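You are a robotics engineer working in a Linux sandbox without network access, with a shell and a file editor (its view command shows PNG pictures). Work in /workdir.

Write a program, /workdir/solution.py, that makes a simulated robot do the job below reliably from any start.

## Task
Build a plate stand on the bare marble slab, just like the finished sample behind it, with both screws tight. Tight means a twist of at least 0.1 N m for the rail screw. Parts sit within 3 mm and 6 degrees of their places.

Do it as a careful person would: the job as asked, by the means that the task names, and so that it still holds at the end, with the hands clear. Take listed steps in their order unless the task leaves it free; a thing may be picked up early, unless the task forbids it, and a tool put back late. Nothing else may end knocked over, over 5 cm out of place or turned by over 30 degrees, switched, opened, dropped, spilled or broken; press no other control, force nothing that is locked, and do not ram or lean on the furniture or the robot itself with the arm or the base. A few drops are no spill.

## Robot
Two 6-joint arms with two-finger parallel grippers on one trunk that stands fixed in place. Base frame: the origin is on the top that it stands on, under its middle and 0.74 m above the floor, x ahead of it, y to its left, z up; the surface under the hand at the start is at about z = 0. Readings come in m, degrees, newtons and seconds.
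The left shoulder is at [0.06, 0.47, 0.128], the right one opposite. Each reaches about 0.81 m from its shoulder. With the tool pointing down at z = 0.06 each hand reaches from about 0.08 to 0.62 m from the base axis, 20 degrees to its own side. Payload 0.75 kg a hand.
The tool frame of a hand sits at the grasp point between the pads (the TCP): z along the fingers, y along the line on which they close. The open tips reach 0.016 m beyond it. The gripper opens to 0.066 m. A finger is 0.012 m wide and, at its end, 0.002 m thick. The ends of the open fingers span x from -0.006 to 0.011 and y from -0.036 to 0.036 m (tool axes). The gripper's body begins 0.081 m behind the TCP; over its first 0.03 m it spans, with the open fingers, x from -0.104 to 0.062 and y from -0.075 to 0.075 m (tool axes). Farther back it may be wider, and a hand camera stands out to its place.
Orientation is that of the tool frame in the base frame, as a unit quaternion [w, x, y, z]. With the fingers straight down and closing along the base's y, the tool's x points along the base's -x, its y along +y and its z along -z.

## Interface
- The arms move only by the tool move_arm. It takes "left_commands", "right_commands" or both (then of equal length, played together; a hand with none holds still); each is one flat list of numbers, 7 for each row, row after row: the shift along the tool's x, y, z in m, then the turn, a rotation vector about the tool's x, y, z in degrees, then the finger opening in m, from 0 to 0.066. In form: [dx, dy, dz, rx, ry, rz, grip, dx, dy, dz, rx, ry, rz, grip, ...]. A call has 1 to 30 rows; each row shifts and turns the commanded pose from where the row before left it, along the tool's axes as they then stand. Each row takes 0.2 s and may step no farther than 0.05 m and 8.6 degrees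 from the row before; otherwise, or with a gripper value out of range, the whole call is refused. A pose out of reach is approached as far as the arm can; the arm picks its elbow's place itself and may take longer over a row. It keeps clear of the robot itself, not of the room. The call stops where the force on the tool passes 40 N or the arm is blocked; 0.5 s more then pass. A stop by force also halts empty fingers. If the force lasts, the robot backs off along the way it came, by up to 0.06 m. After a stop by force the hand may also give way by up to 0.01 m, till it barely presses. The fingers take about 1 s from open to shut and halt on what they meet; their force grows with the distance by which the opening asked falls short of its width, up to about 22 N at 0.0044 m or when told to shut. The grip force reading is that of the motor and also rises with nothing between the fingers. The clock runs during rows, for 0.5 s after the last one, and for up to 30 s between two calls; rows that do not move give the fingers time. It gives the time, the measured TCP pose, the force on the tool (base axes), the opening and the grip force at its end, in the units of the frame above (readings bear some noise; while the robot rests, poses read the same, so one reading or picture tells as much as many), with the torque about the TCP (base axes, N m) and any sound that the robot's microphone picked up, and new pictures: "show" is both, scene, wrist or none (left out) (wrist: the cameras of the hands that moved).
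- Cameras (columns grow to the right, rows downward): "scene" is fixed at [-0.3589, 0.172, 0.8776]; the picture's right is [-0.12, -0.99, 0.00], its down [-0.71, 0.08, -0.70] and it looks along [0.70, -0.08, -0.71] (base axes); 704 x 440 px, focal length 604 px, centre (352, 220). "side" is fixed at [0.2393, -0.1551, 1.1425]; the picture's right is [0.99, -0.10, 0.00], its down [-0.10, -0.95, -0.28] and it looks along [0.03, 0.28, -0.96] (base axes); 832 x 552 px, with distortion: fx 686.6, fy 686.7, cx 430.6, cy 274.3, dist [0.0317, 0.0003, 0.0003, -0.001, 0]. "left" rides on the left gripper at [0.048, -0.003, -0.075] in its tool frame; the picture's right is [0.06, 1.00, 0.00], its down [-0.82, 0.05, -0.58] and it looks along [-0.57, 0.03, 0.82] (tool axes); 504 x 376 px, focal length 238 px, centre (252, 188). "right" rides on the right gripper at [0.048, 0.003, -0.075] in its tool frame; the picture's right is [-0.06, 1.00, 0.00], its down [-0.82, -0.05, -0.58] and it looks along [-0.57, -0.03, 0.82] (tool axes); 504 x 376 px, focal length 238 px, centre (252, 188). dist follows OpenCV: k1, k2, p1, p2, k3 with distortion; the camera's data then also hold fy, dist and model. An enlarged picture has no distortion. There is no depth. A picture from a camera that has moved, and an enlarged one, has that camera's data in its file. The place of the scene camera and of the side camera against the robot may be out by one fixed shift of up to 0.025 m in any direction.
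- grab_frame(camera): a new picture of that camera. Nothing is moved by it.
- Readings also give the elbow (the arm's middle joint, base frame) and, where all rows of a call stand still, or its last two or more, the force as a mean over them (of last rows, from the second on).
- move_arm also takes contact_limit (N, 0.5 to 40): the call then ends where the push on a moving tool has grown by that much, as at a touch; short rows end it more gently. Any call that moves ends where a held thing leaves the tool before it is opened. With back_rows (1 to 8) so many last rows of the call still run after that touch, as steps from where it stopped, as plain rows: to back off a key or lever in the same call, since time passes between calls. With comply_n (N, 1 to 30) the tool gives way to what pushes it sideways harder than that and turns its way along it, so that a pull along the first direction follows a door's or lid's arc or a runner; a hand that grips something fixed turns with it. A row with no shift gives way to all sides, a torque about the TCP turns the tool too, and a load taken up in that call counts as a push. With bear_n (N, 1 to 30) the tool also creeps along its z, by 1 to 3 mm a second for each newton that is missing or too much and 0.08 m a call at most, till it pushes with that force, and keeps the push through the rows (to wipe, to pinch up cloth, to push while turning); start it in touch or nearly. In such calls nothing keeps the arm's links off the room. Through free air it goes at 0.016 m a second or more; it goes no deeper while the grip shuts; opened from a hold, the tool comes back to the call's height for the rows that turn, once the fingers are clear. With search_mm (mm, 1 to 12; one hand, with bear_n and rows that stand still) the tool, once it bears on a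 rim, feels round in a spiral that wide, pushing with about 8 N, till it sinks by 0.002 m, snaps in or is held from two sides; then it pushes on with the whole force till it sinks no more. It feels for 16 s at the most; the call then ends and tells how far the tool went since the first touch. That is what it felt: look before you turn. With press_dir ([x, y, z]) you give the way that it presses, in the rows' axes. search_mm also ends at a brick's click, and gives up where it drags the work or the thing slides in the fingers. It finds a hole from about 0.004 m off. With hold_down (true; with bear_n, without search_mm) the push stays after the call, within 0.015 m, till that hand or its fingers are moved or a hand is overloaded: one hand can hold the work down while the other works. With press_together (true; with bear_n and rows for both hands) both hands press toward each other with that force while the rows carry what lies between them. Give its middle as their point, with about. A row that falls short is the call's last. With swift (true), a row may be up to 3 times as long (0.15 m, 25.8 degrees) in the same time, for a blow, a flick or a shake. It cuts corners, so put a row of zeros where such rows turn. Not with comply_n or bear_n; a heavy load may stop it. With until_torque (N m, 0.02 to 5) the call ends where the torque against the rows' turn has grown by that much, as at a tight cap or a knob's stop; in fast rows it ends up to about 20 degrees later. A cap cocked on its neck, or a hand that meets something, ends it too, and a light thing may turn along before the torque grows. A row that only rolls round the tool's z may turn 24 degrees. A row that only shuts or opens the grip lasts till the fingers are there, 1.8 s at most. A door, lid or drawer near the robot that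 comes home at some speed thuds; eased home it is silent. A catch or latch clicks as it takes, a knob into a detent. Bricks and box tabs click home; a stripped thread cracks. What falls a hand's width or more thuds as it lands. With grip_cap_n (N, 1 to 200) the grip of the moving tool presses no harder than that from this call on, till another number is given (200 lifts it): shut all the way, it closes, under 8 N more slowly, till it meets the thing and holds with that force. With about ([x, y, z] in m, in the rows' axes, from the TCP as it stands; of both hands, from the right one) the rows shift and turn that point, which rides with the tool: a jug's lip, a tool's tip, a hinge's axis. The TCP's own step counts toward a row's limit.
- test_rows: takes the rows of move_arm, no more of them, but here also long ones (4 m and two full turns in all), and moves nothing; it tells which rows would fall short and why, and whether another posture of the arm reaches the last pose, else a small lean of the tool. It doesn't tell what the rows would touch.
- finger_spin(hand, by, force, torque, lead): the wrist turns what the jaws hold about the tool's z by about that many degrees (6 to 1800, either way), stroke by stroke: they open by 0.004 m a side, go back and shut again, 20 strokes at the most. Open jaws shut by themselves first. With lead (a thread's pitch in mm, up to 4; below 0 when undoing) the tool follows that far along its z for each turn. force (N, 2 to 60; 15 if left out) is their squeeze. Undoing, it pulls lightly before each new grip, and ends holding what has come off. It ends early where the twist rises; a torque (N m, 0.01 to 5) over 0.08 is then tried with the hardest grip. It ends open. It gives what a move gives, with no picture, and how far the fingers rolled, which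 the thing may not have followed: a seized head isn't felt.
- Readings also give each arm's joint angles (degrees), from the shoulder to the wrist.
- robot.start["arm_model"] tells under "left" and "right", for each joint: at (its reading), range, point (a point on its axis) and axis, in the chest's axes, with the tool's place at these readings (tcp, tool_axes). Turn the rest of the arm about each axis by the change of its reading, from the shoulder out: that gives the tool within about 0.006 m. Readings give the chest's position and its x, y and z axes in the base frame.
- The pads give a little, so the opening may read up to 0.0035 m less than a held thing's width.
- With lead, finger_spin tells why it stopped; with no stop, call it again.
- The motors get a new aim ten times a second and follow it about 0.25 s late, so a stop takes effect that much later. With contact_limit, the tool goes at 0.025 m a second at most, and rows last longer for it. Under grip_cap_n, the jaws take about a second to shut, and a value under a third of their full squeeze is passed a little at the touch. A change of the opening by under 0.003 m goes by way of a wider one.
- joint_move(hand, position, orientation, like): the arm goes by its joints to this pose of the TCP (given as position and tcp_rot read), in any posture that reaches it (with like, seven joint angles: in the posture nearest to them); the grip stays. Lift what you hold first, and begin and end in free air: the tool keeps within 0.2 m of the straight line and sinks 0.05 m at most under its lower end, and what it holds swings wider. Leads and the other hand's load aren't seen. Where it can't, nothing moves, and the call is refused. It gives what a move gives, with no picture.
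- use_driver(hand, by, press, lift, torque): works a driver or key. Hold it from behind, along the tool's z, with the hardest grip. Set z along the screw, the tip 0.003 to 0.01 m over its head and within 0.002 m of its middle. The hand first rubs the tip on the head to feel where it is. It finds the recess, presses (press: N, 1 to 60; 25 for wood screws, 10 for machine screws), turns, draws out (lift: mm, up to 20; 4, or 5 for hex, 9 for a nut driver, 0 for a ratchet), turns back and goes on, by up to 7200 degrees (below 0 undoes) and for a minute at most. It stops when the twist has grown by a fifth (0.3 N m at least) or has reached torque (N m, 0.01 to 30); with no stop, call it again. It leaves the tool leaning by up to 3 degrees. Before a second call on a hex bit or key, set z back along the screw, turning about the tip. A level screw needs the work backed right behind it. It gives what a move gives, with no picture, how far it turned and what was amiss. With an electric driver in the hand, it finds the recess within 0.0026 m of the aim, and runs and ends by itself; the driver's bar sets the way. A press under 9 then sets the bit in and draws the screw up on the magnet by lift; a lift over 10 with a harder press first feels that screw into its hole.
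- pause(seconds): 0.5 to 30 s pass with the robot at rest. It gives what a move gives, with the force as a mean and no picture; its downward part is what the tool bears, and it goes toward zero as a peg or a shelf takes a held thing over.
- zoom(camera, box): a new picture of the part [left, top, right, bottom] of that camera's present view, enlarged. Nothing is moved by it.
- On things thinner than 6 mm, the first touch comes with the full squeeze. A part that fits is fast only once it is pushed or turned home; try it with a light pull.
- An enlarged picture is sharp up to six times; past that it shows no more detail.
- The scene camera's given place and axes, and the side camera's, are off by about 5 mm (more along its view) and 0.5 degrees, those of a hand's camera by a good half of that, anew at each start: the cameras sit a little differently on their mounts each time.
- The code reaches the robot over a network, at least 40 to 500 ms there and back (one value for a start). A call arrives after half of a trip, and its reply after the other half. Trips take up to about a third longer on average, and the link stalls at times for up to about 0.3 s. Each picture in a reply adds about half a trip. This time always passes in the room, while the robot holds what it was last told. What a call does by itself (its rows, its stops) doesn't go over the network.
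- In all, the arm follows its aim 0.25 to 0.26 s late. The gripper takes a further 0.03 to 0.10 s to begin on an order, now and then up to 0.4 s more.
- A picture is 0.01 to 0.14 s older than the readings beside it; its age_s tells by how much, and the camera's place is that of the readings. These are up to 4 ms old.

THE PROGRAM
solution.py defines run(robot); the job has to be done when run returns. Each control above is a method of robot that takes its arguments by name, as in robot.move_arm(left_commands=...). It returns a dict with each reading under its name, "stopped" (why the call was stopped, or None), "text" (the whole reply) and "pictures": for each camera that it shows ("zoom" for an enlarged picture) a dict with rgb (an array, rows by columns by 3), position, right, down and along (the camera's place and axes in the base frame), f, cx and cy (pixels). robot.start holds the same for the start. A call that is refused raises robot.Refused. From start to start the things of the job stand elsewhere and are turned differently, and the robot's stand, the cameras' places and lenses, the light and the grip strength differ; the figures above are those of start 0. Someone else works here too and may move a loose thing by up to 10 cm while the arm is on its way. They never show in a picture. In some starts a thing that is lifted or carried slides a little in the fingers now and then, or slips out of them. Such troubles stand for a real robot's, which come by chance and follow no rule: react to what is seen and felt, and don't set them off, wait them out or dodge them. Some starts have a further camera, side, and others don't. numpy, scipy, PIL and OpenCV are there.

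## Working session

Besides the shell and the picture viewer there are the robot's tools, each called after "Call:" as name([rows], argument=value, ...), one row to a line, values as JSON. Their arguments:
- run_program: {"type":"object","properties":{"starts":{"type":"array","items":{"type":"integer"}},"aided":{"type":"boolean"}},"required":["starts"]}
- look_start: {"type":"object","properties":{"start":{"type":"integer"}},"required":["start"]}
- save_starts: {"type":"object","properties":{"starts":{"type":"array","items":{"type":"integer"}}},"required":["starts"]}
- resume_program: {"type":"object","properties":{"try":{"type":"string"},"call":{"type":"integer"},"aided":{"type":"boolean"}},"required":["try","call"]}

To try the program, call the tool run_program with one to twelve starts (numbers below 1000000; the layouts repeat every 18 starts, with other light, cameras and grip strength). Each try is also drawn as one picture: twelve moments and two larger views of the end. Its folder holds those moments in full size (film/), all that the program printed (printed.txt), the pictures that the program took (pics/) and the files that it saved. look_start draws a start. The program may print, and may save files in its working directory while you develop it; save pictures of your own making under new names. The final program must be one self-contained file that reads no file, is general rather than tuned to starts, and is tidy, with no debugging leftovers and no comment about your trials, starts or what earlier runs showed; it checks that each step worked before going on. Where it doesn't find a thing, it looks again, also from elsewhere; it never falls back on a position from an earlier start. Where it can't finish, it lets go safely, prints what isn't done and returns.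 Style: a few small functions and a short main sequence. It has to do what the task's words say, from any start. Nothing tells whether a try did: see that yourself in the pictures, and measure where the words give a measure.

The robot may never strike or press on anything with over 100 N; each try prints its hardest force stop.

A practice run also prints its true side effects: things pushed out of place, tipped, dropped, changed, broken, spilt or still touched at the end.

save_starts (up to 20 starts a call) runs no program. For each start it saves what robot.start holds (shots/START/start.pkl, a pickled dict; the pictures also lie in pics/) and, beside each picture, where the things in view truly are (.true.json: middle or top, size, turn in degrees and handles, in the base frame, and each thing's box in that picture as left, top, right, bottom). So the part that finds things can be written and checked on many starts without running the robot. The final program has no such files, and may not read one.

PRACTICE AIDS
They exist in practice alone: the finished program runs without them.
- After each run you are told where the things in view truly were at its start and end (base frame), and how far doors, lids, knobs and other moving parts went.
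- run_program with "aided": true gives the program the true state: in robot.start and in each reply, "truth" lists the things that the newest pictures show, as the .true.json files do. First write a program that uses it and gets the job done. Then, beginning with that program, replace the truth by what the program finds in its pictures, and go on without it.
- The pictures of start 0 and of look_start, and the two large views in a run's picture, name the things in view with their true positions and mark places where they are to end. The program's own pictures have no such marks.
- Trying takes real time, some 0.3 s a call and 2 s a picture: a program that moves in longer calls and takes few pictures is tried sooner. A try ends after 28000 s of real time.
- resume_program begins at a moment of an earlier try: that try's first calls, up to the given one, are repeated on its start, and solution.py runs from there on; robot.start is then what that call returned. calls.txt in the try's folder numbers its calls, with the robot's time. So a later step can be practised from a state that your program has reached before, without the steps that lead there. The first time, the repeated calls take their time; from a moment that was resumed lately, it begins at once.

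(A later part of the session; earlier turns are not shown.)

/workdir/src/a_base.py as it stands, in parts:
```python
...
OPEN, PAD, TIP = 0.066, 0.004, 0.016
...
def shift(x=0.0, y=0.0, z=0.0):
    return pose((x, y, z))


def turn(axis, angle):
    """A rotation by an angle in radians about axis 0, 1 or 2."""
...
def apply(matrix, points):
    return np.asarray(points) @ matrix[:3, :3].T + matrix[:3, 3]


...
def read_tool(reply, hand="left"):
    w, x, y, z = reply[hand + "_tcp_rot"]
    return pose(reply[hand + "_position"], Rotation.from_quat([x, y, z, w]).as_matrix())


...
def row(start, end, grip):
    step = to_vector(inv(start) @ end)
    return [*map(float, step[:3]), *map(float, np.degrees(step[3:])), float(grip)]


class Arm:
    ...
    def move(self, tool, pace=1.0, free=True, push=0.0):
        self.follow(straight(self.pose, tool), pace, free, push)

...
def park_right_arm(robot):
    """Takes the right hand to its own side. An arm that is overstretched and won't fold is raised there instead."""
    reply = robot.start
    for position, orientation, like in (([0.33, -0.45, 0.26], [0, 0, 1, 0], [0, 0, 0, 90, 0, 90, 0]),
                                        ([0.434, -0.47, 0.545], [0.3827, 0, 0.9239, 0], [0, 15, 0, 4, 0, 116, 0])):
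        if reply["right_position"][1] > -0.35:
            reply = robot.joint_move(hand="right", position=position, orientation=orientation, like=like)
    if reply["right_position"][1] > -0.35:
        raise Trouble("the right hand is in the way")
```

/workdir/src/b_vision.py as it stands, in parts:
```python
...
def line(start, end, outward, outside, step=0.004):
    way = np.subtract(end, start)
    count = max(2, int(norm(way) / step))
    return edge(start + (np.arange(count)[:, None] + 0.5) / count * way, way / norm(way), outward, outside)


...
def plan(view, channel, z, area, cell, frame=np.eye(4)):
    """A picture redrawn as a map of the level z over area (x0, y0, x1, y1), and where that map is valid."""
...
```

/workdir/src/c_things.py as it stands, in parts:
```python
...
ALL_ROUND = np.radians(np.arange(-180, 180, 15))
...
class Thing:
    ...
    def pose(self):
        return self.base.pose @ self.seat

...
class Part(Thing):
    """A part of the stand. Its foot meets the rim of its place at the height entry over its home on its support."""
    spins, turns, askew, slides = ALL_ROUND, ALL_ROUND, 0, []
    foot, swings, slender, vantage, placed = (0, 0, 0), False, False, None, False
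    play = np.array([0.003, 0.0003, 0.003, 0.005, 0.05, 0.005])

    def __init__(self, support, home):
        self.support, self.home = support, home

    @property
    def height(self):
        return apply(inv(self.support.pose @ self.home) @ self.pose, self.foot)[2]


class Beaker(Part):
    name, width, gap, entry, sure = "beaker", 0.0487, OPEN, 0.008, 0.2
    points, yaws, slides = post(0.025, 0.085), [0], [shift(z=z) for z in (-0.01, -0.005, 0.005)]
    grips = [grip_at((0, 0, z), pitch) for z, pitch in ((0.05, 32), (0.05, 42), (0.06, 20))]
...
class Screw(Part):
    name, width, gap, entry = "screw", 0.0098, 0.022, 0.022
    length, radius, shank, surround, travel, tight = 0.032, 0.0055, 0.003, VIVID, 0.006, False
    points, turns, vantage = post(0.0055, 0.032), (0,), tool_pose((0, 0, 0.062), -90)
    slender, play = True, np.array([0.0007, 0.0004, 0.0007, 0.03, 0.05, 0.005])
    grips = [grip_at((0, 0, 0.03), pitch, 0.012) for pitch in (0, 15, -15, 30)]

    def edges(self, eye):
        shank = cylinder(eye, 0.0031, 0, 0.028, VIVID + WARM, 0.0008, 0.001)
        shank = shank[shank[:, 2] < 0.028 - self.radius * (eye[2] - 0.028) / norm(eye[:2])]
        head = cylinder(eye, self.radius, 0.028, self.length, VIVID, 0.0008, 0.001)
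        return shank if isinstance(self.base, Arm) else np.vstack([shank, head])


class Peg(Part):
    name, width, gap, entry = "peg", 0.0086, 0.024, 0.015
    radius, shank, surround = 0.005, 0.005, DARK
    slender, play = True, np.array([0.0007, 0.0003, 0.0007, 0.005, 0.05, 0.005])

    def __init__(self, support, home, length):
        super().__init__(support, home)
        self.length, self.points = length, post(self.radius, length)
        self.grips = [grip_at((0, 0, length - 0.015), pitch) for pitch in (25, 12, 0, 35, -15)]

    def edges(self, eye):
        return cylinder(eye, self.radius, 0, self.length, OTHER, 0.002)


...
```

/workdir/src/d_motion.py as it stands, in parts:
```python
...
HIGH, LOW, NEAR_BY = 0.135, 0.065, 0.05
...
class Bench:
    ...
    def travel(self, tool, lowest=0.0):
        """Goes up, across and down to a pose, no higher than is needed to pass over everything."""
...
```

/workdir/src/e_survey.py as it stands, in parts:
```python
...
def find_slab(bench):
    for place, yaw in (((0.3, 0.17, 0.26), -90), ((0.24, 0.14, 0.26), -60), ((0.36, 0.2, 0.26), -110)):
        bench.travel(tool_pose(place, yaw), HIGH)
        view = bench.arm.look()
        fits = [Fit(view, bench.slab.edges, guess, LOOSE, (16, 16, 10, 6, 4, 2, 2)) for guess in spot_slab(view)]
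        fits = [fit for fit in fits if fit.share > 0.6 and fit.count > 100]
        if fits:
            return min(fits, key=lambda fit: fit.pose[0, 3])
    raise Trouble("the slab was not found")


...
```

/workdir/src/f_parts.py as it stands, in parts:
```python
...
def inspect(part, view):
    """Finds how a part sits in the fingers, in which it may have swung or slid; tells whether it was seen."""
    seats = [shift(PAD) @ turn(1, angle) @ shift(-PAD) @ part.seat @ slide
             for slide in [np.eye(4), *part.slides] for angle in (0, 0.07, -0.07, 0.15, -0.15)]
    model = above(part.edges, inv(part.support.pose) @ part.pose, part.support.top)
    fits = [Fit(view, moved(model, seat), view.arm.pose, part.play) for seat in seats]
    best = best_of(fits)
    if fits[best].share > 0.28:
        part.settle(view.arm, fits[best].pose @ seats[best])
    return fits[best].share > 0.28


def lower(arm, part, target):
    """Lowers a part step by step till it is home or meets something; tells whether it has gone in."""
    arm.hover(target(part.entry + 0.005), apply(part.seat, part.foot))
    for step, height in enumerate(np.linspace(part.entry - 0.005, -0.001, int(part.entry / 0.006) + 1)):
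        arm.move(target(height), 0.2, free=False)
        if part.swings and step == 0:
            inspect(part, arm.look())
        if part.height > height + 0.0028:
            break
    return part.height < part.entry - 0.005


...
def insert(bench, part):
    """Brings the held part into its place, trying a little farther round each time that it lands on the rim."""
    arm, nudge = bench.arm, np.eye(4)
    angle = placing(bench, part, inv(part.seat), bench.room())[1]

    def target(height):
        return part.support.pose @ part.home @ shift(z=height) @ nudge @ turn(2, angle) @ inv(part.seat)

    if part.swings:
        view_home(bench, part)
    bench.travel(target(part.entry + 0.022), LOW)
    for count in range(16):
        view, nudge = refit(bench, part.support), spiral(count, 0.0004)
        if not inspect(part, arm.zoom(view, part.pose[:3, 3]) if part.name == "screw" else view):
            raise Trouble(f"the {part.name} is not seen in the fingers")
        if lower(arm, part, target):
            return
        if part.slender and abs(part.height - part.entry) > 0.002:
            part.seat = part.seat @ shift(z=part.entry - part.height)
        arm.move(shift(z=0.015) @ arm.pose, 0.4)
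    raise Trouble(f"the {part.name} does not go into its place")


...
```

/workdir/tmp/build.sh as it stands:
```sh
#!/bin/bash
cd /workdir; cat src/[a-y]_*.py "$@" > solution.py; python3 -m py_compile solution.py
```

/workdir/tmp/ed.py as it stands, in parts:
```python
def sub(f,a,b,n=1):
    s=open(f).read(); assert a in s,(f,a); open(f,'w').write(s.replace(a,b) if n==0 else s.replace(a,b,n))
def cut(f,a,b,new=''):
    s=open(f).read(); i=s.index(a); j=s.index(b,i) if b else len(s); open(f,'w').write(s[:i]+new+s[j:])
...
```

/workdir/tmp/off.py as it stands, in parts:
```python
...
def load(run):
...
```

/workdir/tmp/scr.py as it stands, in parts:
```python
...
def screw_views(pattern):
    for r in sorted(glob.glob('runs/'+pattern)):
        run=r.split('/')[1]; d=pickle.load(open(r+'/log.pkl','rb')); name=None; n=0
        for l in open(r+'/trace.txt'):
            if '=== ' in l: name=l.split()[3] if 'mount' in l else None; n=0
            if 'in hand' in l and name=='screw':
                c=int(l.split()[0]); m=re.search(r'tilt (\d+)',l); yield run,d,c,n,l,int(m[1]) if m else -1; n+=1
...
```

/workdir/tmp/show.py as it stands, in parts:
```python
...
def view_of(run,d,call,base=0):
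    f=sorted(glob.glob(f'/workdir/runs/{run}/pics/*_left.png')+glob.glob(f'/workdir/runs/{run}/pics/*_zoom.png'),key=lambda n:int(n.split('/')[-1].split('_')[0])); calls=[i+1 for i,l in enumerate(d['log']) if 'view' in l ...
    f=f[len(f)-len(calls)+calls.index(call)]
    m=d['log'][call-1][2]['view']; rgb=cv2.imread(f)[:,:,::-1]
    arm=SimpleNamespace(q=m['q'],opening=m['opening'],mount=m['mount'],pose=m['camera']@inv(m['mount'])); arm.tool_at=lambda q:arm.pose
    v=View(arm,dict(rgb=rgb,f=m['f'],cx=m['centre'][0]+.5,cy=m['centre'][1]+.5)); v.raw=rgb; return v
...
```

```bash
cd /workdir; cat tmp/scr.py; echo ------; cat tmp/scr2.py; echo -----; cat tmp/scr3.py; echo ----; cat tmp/ed.py; cat tmp/show.py; ls runs | tail -20; python3 - <<'E'
import pickle,glob,numpy as np
for s in sorted(int(p.split('/')[1]) for p in glob.glob('shots/*/start.pkl')):
    d=pickle.load(open(f'shots/{s}/start.pkl','rb'))
    print(s,s%18,np.round(d['left_position'],3),np.round(d['left_tcp_rot'],2),'|',np.round(d['right_position'],3),np.round(d['right_tcp_rot'],2),d['left_opening'],d['right_opening'])
E
```

```text
import sys,glob,pickle
src=open('/workdir/tmp/show.py').read().split("if __name__")[0]; exec(src)
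import re
def screw_views(pattern):
    for r in sorted(glob.glob('runs/'+pattern)):
        run=r.split('/')[1]; d=pickle.load(open(r+'/log.pkl','rb')); name=None; n=0
        for l in open(r+'/trace.txt'):
            if '=== ' in l: name=l.split()[3] if 'mount' in l else None; n=0
            if 'in hand' in l and name=='screw':
                c=int(l.split()[0]); m=re.search(r'tilt (\d+)',l); yield run,d,c,n,l,int(m[1]) if m else -1; n+=1
if __name__=='__main__':
    ims=[]
    for run,d,c,n,l,tilt in screw_views(sys.argv[1]):
        if n>2: continue
        v=view_of(run,d,c); box=np.s_[110:260,205:305]
        a=v.raw[box][:,:,::-1]; b=cv2.cvtColor(np.uint8(np.clip(v.vivid[box]*160+20,0,255)),cv2.COLOR_GRAY2BGR)
        im=np.hstack([a,b]).copy(); cv2.putText(im,run[9:]+' '+str(c),(2,12),0,.4,(0,255,255),1); ims.append(im)
    while len(ims)%7: ims.append(0*ims[0])
    cv2.imwrite('tmp/a.png',np.vstack([np.hstack(ims[i:i+7]) for i in range(0,len(ims),7)]))
------
import sys
exec(open('/workdir/tmp/scr.py').read().split('\nif __name__')[0])
ims=[]
for run,d,c,n,l,tilt in screw_views(sys.argv[1]):
    if n>1: continue
    F=[f for f in d['fits'] if f['call']==c and 'inspect' in f['where']]
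    print(run,c,tilt,[(int(f['count']),round(float(f['share']),2)) for f in F])
    if run.endswith(('21','20')):
        v=view_of(run,d,c)
        for f in F: ims.append(draw(v,f['placed'],lambda e:f['edges'],k=3,gamma=.85)[110*3:260*3,215*3:295*3])
cv2.imwrite('tmp/a.png',np.vstack([np.hstack(ims[i:i+5]) for i in range(5,len(ims),5)]))
-----
import sys
exec(open('/workdir/tmp/scr.py').read().split('\nif __name__')[0])
def end_scores(drawn, cell, radius):
    x, y = kernel_grid(0.01, cell, 0)
    beyond = np.hypot(np.maximum(x, 0), y) - radius
    inside, outside, steps = beyond < 0, abs(beyond - 0.00075) < 0.00075, []
    for side in ((x < 0) & (y < 0), (x < 0) & (y > 0), x > 0.7 * abs(y)):
        light, dark = outside & side, inside & side & (beyond > -0.0015)
        steps.append(correlate(drawn, light / light.sum() - dark / dark.sum()))
    return np.pad((np.min(steps, 0) + np.mean(steps, 0))[45:-45, 45:-45], 45)
ims=[]; out=[]
for pat in sys.argv[1:]:
  for run,d,c,n,l,tilt in screw_views(pat):
    v=view_of(run,d,c); nums=lambda s:np.array([float(x) for x in s.split()])
    seat=nums(re.findall(r'\[([^\]]*)\]',l)[1])/1000; share=float(l.split('[')[0].split()[-1])
    area,cell=(-0.033,-0.033,0.033,0.033),0.00025
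    z=seat[2] if n==0 else seat[2]
    drawn,_=plan(v,v.vivid,z,area,cell,v.arm.pose)
    res=[]
    for r in (0.0029,0.0031):
        (s,p),(s2,_)=peaks([end_scores(drawn,cell,r)],[0],area,cell,2,0.004); res.append((s,s2,*((p[:2,3]-seat[:2])*1000)))
    s=tip_scores(drawn,cell); (s,p),(s2,_)=peaks([s],[0],area,cell,2,0.004); res.append((s,s2,*((p[:2,3]-seat[:2]-(0.0025,0))*1000)))
    print(run,c,n,tilt,share,mm(seat) if 0 else (seat*1000).round(1),np.round(res,2).tolist())
    if n==0 and share>0.7: out.append(res)
print(np.mean(out,0).round(2),np.std(out,0).round(2),sep='\n')
----
def sub(f,a,b,n=1):
    s=open(f).read(); assert a in s,(f,a); open(f,'w').write(s.replace(a,b) if n==0 else s.replace(a,b,n))
def cut(f,a,b,new=''):
    s=open(f).read(); i=s.index(a); j=s.index(b,i) if b else len(s); open(f,'w').write(s[:i]+new+s[j:])
A,B,C,D,E,F='src/a_base.py','src/b_vision.py','src/c_things.py','src/d_motion.py','src/e_survey.py','src/f_parts.py'; G,H='src/g_driver.py','src/h_job.py'
#!/usr/bin/env python3
"""show.py RUN cols scale call[:where][@x,y,w] ... -> tmp/a.png with the best fit of each kind in these calls"""
import sys,pickle,glob,numpy as np,cv2
exec(open('/workdir/tmp/off.py').read().split('def load(')[0])
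def vec(M): e=to_vector(M); return np.r_[e[:3]*1000,np.degrees(e[3:])].round(2)
def view_of(run,d,call,base=0):
    f=sorted(glob.glob(f'/workdir/runs/{run}/pics/*_left.png')+glob.glob(f'/workdir/runs/{run}/pics/*_zoom.png'),key=lambda n:int(n.split('/')[-1].split('_')[0])); calls=[i+1 for i,l in enumerate(d['log']) if 'view' in l[2]]
    f=f[len(f)-len(calls)+calls.index(call)]
    m=d['log'][call-1][2]['view']; rgb=cv2.imread(f)[:,:,::-1]
    arm=SimpleNamespace(q=m['q'],opening=m['opening'],mount=m['mount'],pose=m['camera']@inv(m['mount'])); arm.tool_at=lambda q:arm.pose
    v=View(arm,dict(rgb=rgb,f=m['f'],cx=m['centre'][0]+.5,cy=m['centre'][1]+.5)); v.raw=rgb; return v
exec('def draw'+open('/workdir/tmp/off.py').read().split('def draw')[1].split('def commands')[0])
if __name__=='__main__':
    ims=[]; run=sys.argv[1]; k0=float(sys.argv[3])
    for a in sys.argv[4:]:
        if '/' in a: run,a=a.split('/')
        run=glob.glob(f'/workdir/runs/{run}*')[0].split('/')[-1]
        d=pickle.load(open(f'/workdir/runs/{run}/log.pkl','rb'))
        a,_,box=a.partition('@'); call,_,where=a.partition(':'); call=int(call); v=view_of(run,d,call); best={}
        k=k0
        if box: x,y,w=map(int,box.split(',')); k=k0*504/w
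        for f in d['fits']:
            if f['call']==call and where in f['where'] and f['count']>=best.get(f['where'],f)['count']: best[f['where']]=f
        im=draw(v,k=k,gamma=.85)
        c0=v.clear
        for f in best.values():
            v.clear=c0 if f.get('clear') is None else np.unpackbits(f['clear'])[:c0.size].reshape(c0.shape); im=draw(v,f['placed'],lambda e:f['edges'],k=k,im=im)
        if box: im=im[max(0,int((y-w*.373)*k)):int((y+w*.373)*k),max(0,int((x-w/2)*k)):int((x+w/2)*k)].copy()
        cv2.putText(im,run[:3]+' '+str(call),(4,16),0,.6,(0,255,255),2); ims.append(im)
    sheet(ims,int(sys.argv[2]))
048_start2
048_start4
048_start8
048_start9
049_start8
050_start15
051_start9
052_start17
053_start20
053_start21
053_start23
053_start24
053_start26
053_start27
053_start29
053_start30
053_start31
053_start32
053_start33
053_start43
0 0 [0.325 0.39  0.247] [-0.01  0.    1.    0.  ] | [ 0.395 -0.47   0.203] [-0.01  0.    1.   -0.  ] 0.0659 0.0659
1 1 [0.323 0.478 0.235] [-0.01  0.    1.    0.  ] | [0.289 0.01  0.211] [-0.   -0.    1.   -0.01] 0.0661 0.0661
2 2 [0.331 0.417 0.306] [-0.01  0.    1.    0.  ] | [ 0.396 -0.47   0.204] [-0.01  0.    1.    0.  ] 0.0661 0.0661
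3 3 [0.29  0.429 0.308] [-0.  0.  1.  0.] | [0.289 0.01  0.212] [-0.   -0.    1.   -0.01] 0.066 0.066
4 4 [0.364 0.443 0.296] [-0.01  0.    1.    0.  ] | [0.289 0.009 0.212] [-0.   -0.    1.   -0.01] 0.0659 0.0659
5 5 [0.36  0.481 0.302] [-0.01 -0.    1.    0.  ] | [ 0.395 -0.47   0.203] [-0.01  0.    1.   -0.  ] 0.066 0.066
6 6 [0.344 0.411 0.282] [-0.  0.  1.  0.] | [ 0.396 -0.47   0.204] [-0.01 -0.    1.    0.  ] 0.0659 0.0659
7 7 [0.294 0.43  0.332] [-0. -0.  1.  0.] | [0.29  0.012 0.199] [-0.01 -0.    1.   -0.02] 0.066 0.066
8 8 [0.336 0.471 0.262] [-0.01 -0.    1.   -0.  ] | [ 0.396 -0.47   0.204] [-0. -0.  1.  0.] 0.066 0.066
9 9 [0.284 0.308 0.304] [-0.  0.  1.  0.] | [ 0.396 -0.47   0.203] [-0.01  0.    1.   -0.  ] 0.066 0.066
10 10 [0.283 0.308 0.34 ] [-0.  0.  1.  0.] | [ 0.395 -0.47   0.204] [-0.01  0.    1.    0.  ] 0.066 0.066
11 11 [0.347 0.415 0.308] [-0.01  0.    1.    0.  ] | [0.289 0.002 0.212] [-0.   -0.    1.   -0.01] 0.066 0.066
12 12 [0.273 0.316 0.342] [-0.01  0.    1.    0.  ] | [ 0.396 -0.469  0.204] [-0.01 -0.    1.    0.  ] 0.0661 0.0661
13 13 [0.29  0.302 0.329] [-0.  0.  1.  0.] | [ 0.394 -0.47   0.203] [-0.01 -0.    1.   -0.  ] 0.0659 0.0659
14 14 [0.364 0.412 0.238] [-0.  0.  1.  0.] | [0.289 0.005 0.213] [-0.   -0.    1.   -0.01] 0.0659 0.0659
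15 15 [0.262 0.406 0.309] [-0.  0.  1.  0.] | [ 0.396 -0.47   0.204] [-0.01  0.    1.   -0.  ] 0.066 0.066
16 16 [0.385 0.414 0.274] [-0.01  0.    1.    0.  ] | [0.289 0.006 0.212] [-0.   -0.    1.   -0.01] 0.0659 0.0659
17 17 [0.319 0.481 0.238] [-0.01  0.    1.    0.  ] | [0.289 0.006 0.211] [-0.   -0.    1.   -0.01] 0.0661 0.0661
27 9 [0.315 0.34  0.265] [-0.01  0.    1.    0.  ] | [ 0.396 -0.471  0.258] [-0.01 -0.    1.   -0.  ] 0.066 0.066
31 13 [0.26  0.368 0.308] [-0.  0.  1.  0.] | [ 0.232 -0.469  0.134] [-0.33 -0.06  0.94 -0.  ] 0.0659 0.0658
100 10 [0.329 0.475 0.269] [-0.01  0.    1.   -0.  ] | [ 0.396 -0.47   0.204] [-0.01  0.    1.    0.  ] 0.066 0.066
101 11 [0.294 0.382 0.261] [-0.01  0.    1.    0.  ] | [ 0.395 -0.47   0.204] [-0.01 -0.    1.   -0.  ] 0.066 0.066
102 12 [0.365 0.45  0.291] [-0.  0.  1.  0.] | [ 0.396 -0.469  0.203] [-0.01 -0.    1.    0.  ] 0.0661 0.0661
103 13 [0.375 0.438 0.257] [-0.01  0.    1.    0.  ] | [0.289 0.007 0.212] [-0.   -0.    1.   -0.01] 0.066 0.066
104 14 [0.324 0.374 0.284] [-0.  0.  1.  0.] | [ 0.396 -0.47   0.204] [-0. -0.  1.  0.] 0.066 0.066
105 15 [0.284 0.443 0.28 ] [-0.01  0.    1.    0.  ] | [ 0.395 -0.47   0.204] [-0.01  0.    1.   -0.  ] 0.066 0.066
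106 16 [0.319 0.481 0.244] [-0.01  0.    1.   -0.  ] | [ 0.396 -0.471  0.204] [-0.01  0.    1.   -0.  ] 0.0659 0.0659
107 17 [0.302 0.363 0.296] [-0.  0.  1.  0.] | [ 0.395 -0.469  0.204] [-0.01  0.    1.    0.  ] 0.066 0.066
108 0 [0.356 0.408 0.253] [-0.  0.  1.  0.] | [ 0.396 -0.47   0.203] [-0.01  0.    1.   -0.  ] 0.066 0.066
109 1 [0.35  0.364 0.25 ] [-0.01  0.    1.    0.  ] | [ 0.395 -0.469  0.203] [-0.01 -0.    1.    0.  ] 0.0659 0.0659
110 2 [0.363 0.386 0.246] [-0.01  0.    1.    0.  ] | [ 0.396 -0.469  0.204] [-0.01  0.    1.    0.  ] 0.066 0.066
111 3 [0.281 0.355 0.324] [-0.  0.  1.  0.] | [ 0.396 -0.469  0.204] [-0. -0.  1.  0.] 0.066 0.066
112 4 [0.382 0.411 0.266] [-0.01  0.    1.    0.  ] | [ 0.396 -0.471  0.204] [-0.01  0.    1.    0.  ] 0.066 0.066
113 5 [0.41  0.431 0.238] [-0.01  0.    1.    0.  ] | [ 0.396 -0.47   0.204] [-0.01  0.    1.    0.  ] 0.0661 0.0661
114 6 [0.308 0.395 0.259] [-0.  0.  1.  0.] | [ 0.395 -0.47   0.203] [-0.01 -0.    1.   -0.  ] 0.0659 0.0659
115 7 [0.273 0.317 0.32 ] [-0.  0.  1.  0.] | [ 0.396 -0.469  0.204] [-0.01 -0.    1.    0.  ] 0.066 0.066
116 8 [0.287 0.449 0.306] [-0.  0.  1.  0.] | [ 0.396 -0.47   0.204] [-0.01 -0.    1.   -0.  ] 0.066 0.066
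117 9 [0.332 0.42  0.283] [-0.01  0.    1.    0.  ] | [ 0.397 -0.471  0.276] [-0.01 -0.    1.    0.  ] 0.066 0.066
```

```bash
cd /workdir; ls shots/31 shots/31/pics; ls runs/053_start31 | head -30; python3 - <<'E'
import json,glob
for f in sorted(glob.glob('shots/31/pics/*.true.json')):
    print(f)
    d=json.load(open(f))
    for t in (d if isinstance(d,list) else d.get('things',d)):
        if 'peg' in t['name']: continue
        print('  ',{k:t[k] for k in t if k not in('box','handles')})
    break
import pickle
d=pickle.load(open('shots/31/start.pkl','rb'))
print({k:v for k,v in d.items() if k.startswith('right')})
E
```

```text
shots/31:
pics
start.pkl

shots/31/pics:
000_left.json
000_left.png
000_left.true.json
000_right.json
000_right.png
000_right.true.json
000_scene.json
000_scene.png
000_scene.true.json
000_side.json
000_side.png
000_side.true.json
calls.txt
film
film.png
log.pkl
pics
printed.txt
solution.py
trace.txt
shots/31/pics/000_left.true.json
   {'name': 'beech rail', 'centre': [0.241, 0.297, 0.01], 'size': [0.23, 0.022, 0.02], 'yaw': 104.0, 'tilt': 0, 'foot_top_z': [0.0, 0.02]}
   {'name': 'beech rail', 'centre': [0.369, 0.375, 0.01], 'size': [0.23, 0.022, 0.02], 'yaw': 62.0, 'tilt': 0, 'foot_top_z': [0.0, 0.02]}
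   {'name': 'cutlery beaker', 'centre': [0.419, 0.185, 0.043], 'size': [0.05, 0.05, 0.085], 'yaw': 97.0, 'tilt': 0, 'foot_top_z': [0.0, 0.085]}
   {'name': 'rail screw', 'centre': [0.092, 0.095, 0.022], 'size': [0.011, 0.011, 0.032], 'yaw': 100.0, 'tilt': 0, 'foot_top_z': [0.006, 0.038]}
   {'name': 'rail screw', 'centre': [0.139, 0.103, 0.022], 'size': [0.011, 0.011, 0.032], 'yaw': 100.0, 'tilt': 0, 'foot_top_z': [0.006, 0.038]}
   {'name': 'filter bowl', 'centre': [0.26, -0.428, 0.08], 'size': [0.059, 0.059, 0.102], 'yaw': -90.0, 'tilt': 0, 'foot_top_z': [0.028, 0.131]}
{'right_position': [0.2323, -0.4687, 0.1336], 'right_tcp_rot': [-0.327, -0.064, 0.943, -0.003], 'right_ft_force': [0.8, 3.5, 4.2], 'right_wrist_torque': [-0.17, -0.13, 0.1], 'right_opening': 0.0658, 'right_gripper_force': 0.1, 'right_joint angles': [2.0, -5.4, 0.0, 123.6, -1.4, 100.0, -5.6], 'right_elbow': [0.0909, -0.469, 0.4321]}
```

```bash
cd /workdir; python3 - <<'E'
import cv2,numpy as np
a=[cv2.imread(f'shots/31/pics/000_{n}.png') for n in ('scene','side','right')]
b=cv2.imread('shots/27/pics/000_scene.png')
W=1408
r1=np.hstack([a[0],b]); 
s=cv2.resize(a[1],(754,500)); r=cv2.resize(a[2],(654,500))
cv2.imwrite('tmp/a.png',np.vstack([r1,np.hstack([s,r])]))
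E
```

```text
(no output)
```

View /workdir/tmp/a.png

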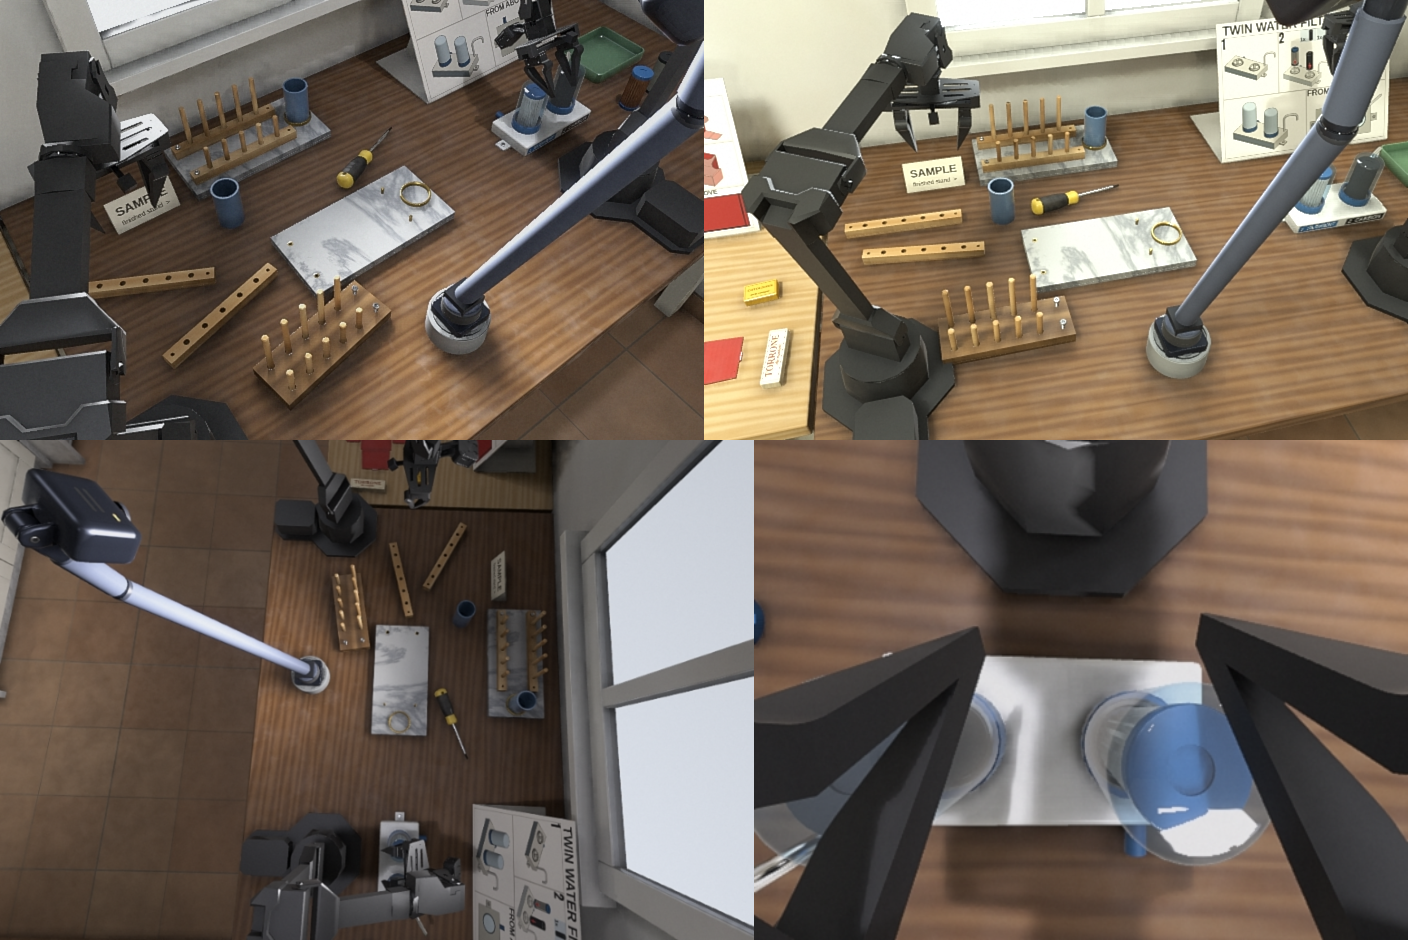

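```bash
cd /workdir; cat > tmp/scr4.py <<'E'
import sys
exec(open('/workdir/tmp/scr.py').read().split('\nif __name__')[0])
ims=[]; out=[]
for pat in sys.argv[1:]:
  for run,d,c,n,l,tilt in screw_views(pat):
    v=view_of(run,d,c); nums=lambda s:np.array([float(x) for x in s.split()])
    br=re.findall(r'\[([^\]]*)\]',l)
    seat=nums(br[1])/1000; share=float(l.split('[')[0].split()[-1])
    F=[f for f in d['fits'] if f['call']==c and 'inspect' in f['where']]
    x,y,z=seat
    cell=0.00025
    drawn,valid=plan(v,v.vivid,z,(x-0.008,y-0.0015,x+0.016,y+0.0015),cell,v.arm.pose)
    p=drawn.mean(0)
    lo,hi=np.percentile(p,[15,85]); k=np.argmax(np.cumsum((lo+hi)/2-p))
    end=-0.008+(k+0.5)*cell-0.0029
    print(run,c,n,'tilt',tilt,'share',share,(seat*1000).round(1),'end %.1f'%(end*1000),'lo %.2f hi %.2f'%(lo,hi))
    if share>0.7: out.append(end)
    big,_=plan(v,v.vivid,z,(x-0.012,y-0.008,x+0.02,y+0.008),0.000125,v.arm.pose)
    im=cv2.cvtColor(np.uint8(np.clip(big*160+20,0,255)),cv2.COLOR_GRAY2BGR)
    cv2.line(im,(int((end+0.0029+0.012)/0.000125),0),(int((end+0.0029+0.012)/0.000125),30),(0,0,255),1)
    cv2.line(im,(int((0.0029+0.012)/0.000125),100),(int((0.0029+0.012)/0.000125),128),(0,255,0),1)
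    cv2.putText(im,run[9:]+' '+str(c),(2,12),0,.4,(0,255,255),1); ims.append(im)
print(np.mean(out)*1000,np.std(out)*1000)
while len(ims)%6: ims.append(0*ims[0])
cv2.imwrite('tmp/a.png',np.vstack([np.hstack(ims[i:i+6]) for i in range(0,len(ims),6)]))
E
python3 tmp/scr4.py '053*' '05[012]*' '049*'
```

```text
053_start20 190 0 tilt 1 share 0.68 [ 4.7 -0.3 40.4] end -0.0 lo 0.23 hi 1.15
053_start20 286 0 tilt 2 share 0.77 [ 3.1 -0.9 41.9] end -0.3 lo 0.21 hi 0.99
053_start21 153 0 tilt 0 share 0.62 [ 0.7  0.2 40.8] end 1.7 lo 0.35 hi 1.15
053_start21 162 1 tilt 9 share 0.52 [ 2.1 -0.2 40.7] end 5.2 lo 0.29 hi 1.19
053_start21 167 2 tilt 11 share 0.61 [ 3.6 -0.3 40.6] end 5.0 lo 0.27 hi 1.20
053_start21 174 3 tilt 14 share 0.59 [ 5.2 -0.2 40.5] end 6.2 lo 0.23 hi 1.20
053_start21 183 4 tilt 16 share 0.62 [ 7.9  0.1 40.3] end 3.2 lo 0.19 hi 1.19
053_start21 188 5 tilt 13 share 0.5 [ 8.3  0.  40.2] end 3.0 lo 0.18 hi 1.13
053_start21 193 6 tilt 15 share 0.58 [ 8.8 -0.  40.1] end 3.7 lo 0.16 hi 1.17
053_start21 202 7 tilt 18 share 0.6 [ 9.8 -0.2 39.9] end 5.0 lo 0.17 hi 1.15
053_start21 209 8 tilt 22 share 0.58 [11.1 -0.4 39.5] end 6.5 lo 0.12 hi 1.18
053_start21 218 9 tilt 25 share 0.5 [18.3 -0.5 37.7] end -0.3 lo 0.09 hi 1.25
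053_start21 225 10 tilt 20 share 0.37 [18.  -0.5 38. ] end 1.0 lo 0.09 hi 1.18
053_start21 232 11 tilt 22 share 0.35 [15.3 -0.4 39. ] end 4.0 lo 0.08 hi 1.16
053_start23 117 0 tilt 1 share 0.83 [ 4.1 -0.3 41.8] end -0.5 lo 0.33 hi 1.20
053_start23 213 0 tilt 1 share 0.72 [ 3.1 -0.  42.1] end -0.5 lo 0.33 hi 1.10
053_start23 243 0 tilt 0 share 0.89 [ 4.8 -0.  40.3] end -0.5 lo 0.33 hi 1.13
053_start24 139 0 tilt 1 share 0.67 [ 3.8 -0.3 41.8] end -0.3 lo 0.38 hi 1.21
053_start24 235 0 tilt 1 share 0.88 [ 2.8  0.5 41.8] end -0.3 lo 0.37 hi 1.10
053_start26 141 0 tilt 0 share 0.84 [ 3.4  0.4 40. ] end -0.5 lo 0.12 hi 1.04
053_start26 239 0 tilt 1 share 0.76 [ 3.1  0.4 41.9] end -0.5 lo 0.17 hi 1.00
053_start27 206 0 tilt 1 share 0.64 [ 4.5 -0.8 41.7] end -0.3 lo 0.24 hi 1.16
053_start27 302 0 tilt 1 share 0.79 [ 3.4  0.1 41.5] end -0.3 lo 0.23 hi 0.97
053_start29 156 0 tilt 0 share 0.66 [ 2.9  0.2 41.6] end -0.3 lo 0.20 hi 1.01
053_start29 254 0 tilt 0 share 0.89 [ 3.4 -0.2 42. ] end -0.5 lo 0.19 hi 1.17
053_start30 174 0 tilt 1 share 0.91 [ 3.4  0.5 41.9] end 5.2 lo 0.41 hi 1.14
053_start30 272 0 tilt 2 share 0.7 [ 3.2  0.6 42.5] end -0.5 lo 0.40 hi 1.19
053_start31 187 0 tilt 0 share 0.81 [ 3.8  0.1 42. ] end -0.3 lo 0.08 hi 1.11
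053_start31 285 0 tilt 1 share 0.76 [ 4.2 -0.4 41.2] end -0.5 lo 0.17 hi 1.10
053_start32 153 0 tilt 0 share 0.83 [ 4.3 -0.1 41.8] end -0.3 lo 0.43 hi 1.26
053_start32 251 0 tilt 1 share 0.79 [ 2.  -0.1 40. ] end -0.3 lo 0.40 hi 1.28
053_start33 137 0 tilt 2 share 0.93 [ 3.6 -0.5 40.8] end -0.3 lo 0.40 hi 1.24
053_start33 233 0 tilt 0 share 0.8 [ 3.3  0.1 41.7] end -0.0 lo 0.40 hi 1.23
053_start43 149 0 tilt 1 share 0.71 [ 4.2  0.4 40.8] end 6.2 lo 0.50 hi 1.27
053_start43 244 0 tilt 1 share 0.73 [ 3.7 -0.1 41.8] end -0.8 lo 0.44 hi 1.28
0.2805555555555562 1.93927885285634
```

View /workdir/tmp/a.png

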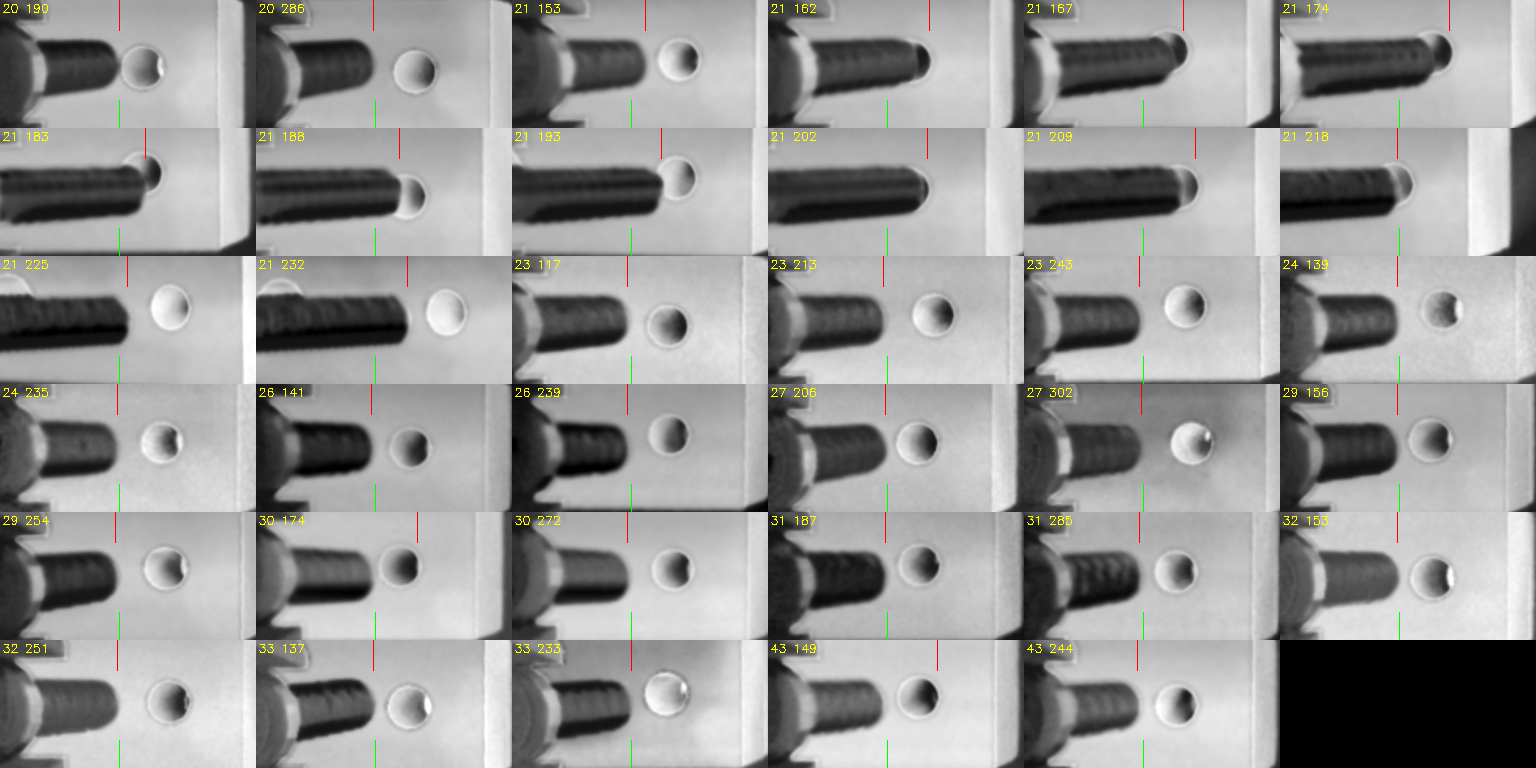

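```bash
cd /workdir; cp -r src old/src_0945; python3 - <<'E'
exec(open('tmp/ed.py').read())
sub(A,'''    """Takes the right hand to its own side. An arm that is overstretched and won't fold is raised there instead."""
    reply = robot.start
''','''    """Takes the right hand clear, to its own side. An arm that is overstretched and won't fold is raised there."""
    reply, tool = robot.start, read_tool(robot.start, "right")
    if tool[2, 3] < 0.18:
        reply = robot.move_arm(right_commands=row(tool, shift(z=0.012) @ tool, OPEN) * 8)
''')
sub(C,'''    spins, turns, askew, slides = ALL_ROUND, ALL_ROUND, 0, []
''','''    spins, turns, askew, depth, slides = ALL_ROUND, ALL_ROUND, 0, 0.0, []
''')
sub(C,'''        return apply(inv(self.support.pose @ self.home) @ self.pose, self.foot)[2]
''','''        return apply(inv(self.support.pose @ self.home) @ self.pose, self.foot)[2]

    def likely_swings(self, view):
        """The angles by which it may have swung between the pads."""
        return 0, 0.07, -0.07, 0.15, -0.15
''')
sub(C,'''    name, width, gap, entry = "screw", 0.0098, 0.022, 0.022
''','''    name, width, gap, entry, depth = "screw", 0.0098, 0.022, 0.022, 0.012
''')
sub(C,'''        return shank if isinstance(self.base, Arm) else np.vstack([shank, head])
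''','''        return shank if isinstance(self.base, Arm) else np.vstack([shank, head])

    def likely_swings(self, view):
        """Its shank shows as a dull bar in front of the rail; where that bar ends tells the angle."""
        (x, y, z), cell = self.seat[:3, 3], 0.00025
        colour = plan(view, view.vivid, z, (x - 0.002, y - 0.0015, x + 0.016, y + 0.0015), cell, view.arm.pose)[0].mean(0)
        return [(cell * np.argmax(colour > (colour.min() + colour.max()) / 2) - 0.0047) / 0.03]
''')
sub(F,'''    seats = [shift(PAD) @ turn(1, angle) @ shift(-PAD) @ part.seat @ slide
             for slide in [np.eye(4), *part.slides] for angle in (0, 0.07, -0.07, 0.15, -0.15)]
''','''    pivot = shift(PAD, 0, part.depth)
    seats = [pivot @ turn(1, angle) @ inv(pivot) @ part.seat @ slide
             for slide in [np.eye(4), *part.slides] for angle in part.likely_swings(view)]
''')
sub(F,'''        if part.height > height + 0.0028:
            break
    return part.height < part.entry - 0.005
''','''        if part.height > height + (0.005 if step else 0.0028):
            break
    return part.height < part.entry / 2
''')
sub(F,"bench.travel(target(part.entry + 0.022), LOW)","bench.travel(target(part.entry + 0.027), LOW)")
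sub(F,"arm.move(shift(z=0.015) @ arm.pose, 0.4)\n","arm.move(shift(z=0.027) @ arm.pose, 0.4)\n")
sub(E,"if fit.share > 0.6 and fit.count > 100","if fit.share > 0.55 and fit.count > 100")
E
grep -n "likely_swings" -A6 src/c_things.py | tail -9; awk 'length>120{print FILENAME": "FNR": "length}' src/*.py
tmp/build.sh tmp/dev.py; head -20 tmp/off.py
cat > tmp/scr5.py <<'E'
import sys
exec(open('/workdir/tmp/scr.py').read().split('\nif __name__')[0])
out=[]
for pat in sys.argv[1:]:
  for run,d,c,n,l,tilt in screw_views(pat):
    v=view_of(run,d,c); nums=lambda s:np.array([float(x) for x in s.split()])
    br=re.findall(r'\[([^\]]*)\]',l); seat=nums(br[1])/1000; share=float(l.split('[')[0].split()[-1])
    s=Screw(None,None); s.seat=pose(seat)
    a=s.likely_swings(v)[0]*30
    print(run[4:],c,n,share,'%.1f'%a,end=' | ')
    if share>0.7: out.append(a)
print(np.mean(out),np.std(out),len(out))
E
python3 tmp/scr5.py '053*' '048*'
```

```text
98-    name, width, gap, entry, sure = "beaker", 0.0487, OPEN, 0.008, 0.2
--
138:    def likely_swings(self, view):
139-        """Its shank shows as a dull bar in front of the rail; where that bar ends tells the angle."""
140-        (x, y, z), cell = self.seat[:3, 3], 0.00025
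141-        colour = plan(view, view.vivid, z, (x - 0.002, y - 0.0015, x + 0.016, y + 0.0015), cell, view.arm.pose)[0].mean(0)
142-        return [(cell * np.argmax(colour > (colour.min() + colour.max()) / 2) - 0.0047) / 0.03]
143-
144-
src/c_things.py: 141: 122
import sys,pickle; sys.path.insert(0,'/workdir')
import numpy as np,cv2
exec(open('/workdir/src/a_base.py').read())
import glob
for f in sorted(glob.glob('/workdir/src/[b-y]_*.py')): exec(compile(open(f).read(),f,'exec'))
np.set_printoptions(suppress=True,linewidth=200,precision=2)
Arm.anchor=lambda s:None
def load(run):
    d=pickle.load(open(f'/workdir/runs/{run}/log.pkl','rb'))
    class R: start=d['start']
    arm=Arm(R); arm.nominal=arm.mount; views=[]
    for i,(n,k,r) in enumerate(d['log']):
        if 'left_position' in r: arm.take(r)
        if 'left' in r.get('pictures',{}):
            v=View(arm,r['pictures']['left']); v.raw=r['pictures']['left']['rgb']; v.truth=r.get('truth'); v.i=i+1; v.opening=arm.opening; views.append(v)
    if d.get('offsets') is not None: arm.offsets,arm.mount,arm.stand=d['offsets'],d['mount'],d.get('stand',np.eye(4))
    return d,arm,views
def draw(v,placed=None,model=None,k=2,im=None,col=None,gamma=1):
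    if im is None: im=cv2.resize((255*(v.raw[:,:,::-1]/255.)**gamma).astype('u1'),None,fx=k,fy=k,interpolation=cv2.INTER_CUBIC)
    if model is None: return im
start20 190 0 0.68 0.3 | start20 286 0 0.77 0.0 | start21 153 0 0.62 2.0 | start21 162 1 0.52 5.6 | start21 167 2 0.61 5.3 | start21 174 3 0.59 6.5 | start21 183 4 0.62 3.8 | start21 188 5 0.5 3.3 | start21 193 6 0.58 4.1 | start21 202 7 0.6 5.3 | start21 209 8 0.58 5.3 | start21 218 9 0.5 1.8 | start21 225 10 0.37 1.3 | start21 232 11 0.35 4.3 | start23 117 0 0.83 -0.2 | start23 213 0 0.72 -0.2 | start23 243 0 0.89 -0.2 | start24 139 0 0.67 0.0 | start24 235 0 0.88 0.0 | start26 141 0 0.84 -0.2 | start26 239 0 0.76 -0.2 | start27 206 0 0.64 0.0 | start27 302 0 0.79 0.8 | start29 156 0 0.66 0.0 | start29 254 0 0.89 -0.2 | start30 174 0 0.91 -0.2 | start30 272 0 0.7 -0.2 | start31 187 0 0.81 0.0 | start31 285 0 0.76 -0.2 | start32 153 0 0.83 0.0 | start32 251 0 0.79 -0.2 | start33 137 0 0.93 0.3 | start33 233 0 0.8 0.3 | start43 149 0 0.71 -0.4 | start43 244 0 0.73 -0.4 | start0 123 0 0.62 0.0 | start0 220 0 0.71 0.0 | start1 125 0 0.64 -0.2 | start1 221 0 0.81 -0.2 | start10 134 0 0.77 0.0 | start10 230 0 0.7 0.0 | start16 148 0 0.63 0.0 | start16 245 0 0.77 0.0 | start17 140 0 0.79 -0.2 | start17 236 0 0.68 1.0 | start2 125 0 0.67 -0.2 | start2 221 0 0.8 0.0 | start4 158 0 0.78 -0.2 | start4 254 0 0.59 0.0 | start9 129 0 0.63 -0.2 | start9 224 0 0.77 -0.2 | -0.06538461538461535 0.2522091740116152 26
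```

```bash
cd /workdir; python3 - <<'E'
exec(open('tmp/ed.py').read())
cut(C,'''        (x, y, z), cell = self.seat[:3, 3], 0.00025
''','''

class Peg''','''        (x, y, z), cell = self.seat[:3, 3], 0.00025
        strip = (x - 0.002, y - 0.0015, x + 0.016, y + 0.0015)
        colour = plan(view, view.vivid, z, strip, cell, view.arm.pose)[0].mean(0)
        end = strip[0] + cell * np.argmax(colour > (colour.min() + colour.max()) / 2)
        return [(end - 0.9 * self.shank - x) / (z - self.depth)]
''')
E
sed -n 124,150p src/c_things.py; tmp/build.sh tmp/dev.py
```

```text
class Screw(Part):
    name, width, gap, entry, depth = "screw", 0.0098, 0.022, 0.022, 0.012
    length, radius, shank, surround, travel, tight = 0.032, 0.0055, 0.003, VIVID, 0.006, False
    points, turns, vantage = post(0.0055, 0.032), (0,), tool_pose((0, 0, 0.062), -90)
    slender, play = True, np.array([0.0007, 0.0004, 0.0007, 0.03, 0.05, 0.005])
    grips = [grip_at((0, 0, 0.03), pitch, 0.012) for pitch in (0, 15, -15, 30)]

    def edges(self, eye):
        shank = cylinder(eye, 0.0031, 0, 0.028, VIVID + WARM, 0.0008, 0.001)
        shank = shank[shank[:, 2] < 0.028 - self.radius * (eye[2] - 0.028) / norm(eye[:2])]
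        head = cylinder(eye, self.radius, 0.028, self.length, VIVID, 0.0008, 0.001)
        return shank if isinstance(self.base, Arm) else np.vstack([shank, head])

    def likely_swings(self, view):
        """Its shank shows as a dull bar in front of the rail; where that bar ends tells the angle."""
        (x, y, z), cell = self.seat[:3, 3], 0.00025
        strip = (x - 0.002, y - 0.0015, x + 0.016, y + 0.0015)
        colour = plan(view, view.vivid, z, strip, cell, view.arm.pose)[0].mean(0)
        end = strip[0] + cell * np.argmax(colour > (colour.min() + colour.max()) / 2)
        return [(end - 0.9 * self.shank - x) / (z - self.depth)]


class Peg(Part):
    name, width, gap, entry = "peg", 0.0086, 0.024, 0.015
    radius, shank, surround = 0.005, 0.005, DARK
    slender, play = True, np.array([0.0007, 0.0003, 0.0007, 0.005, 0.05, 0.005])
```

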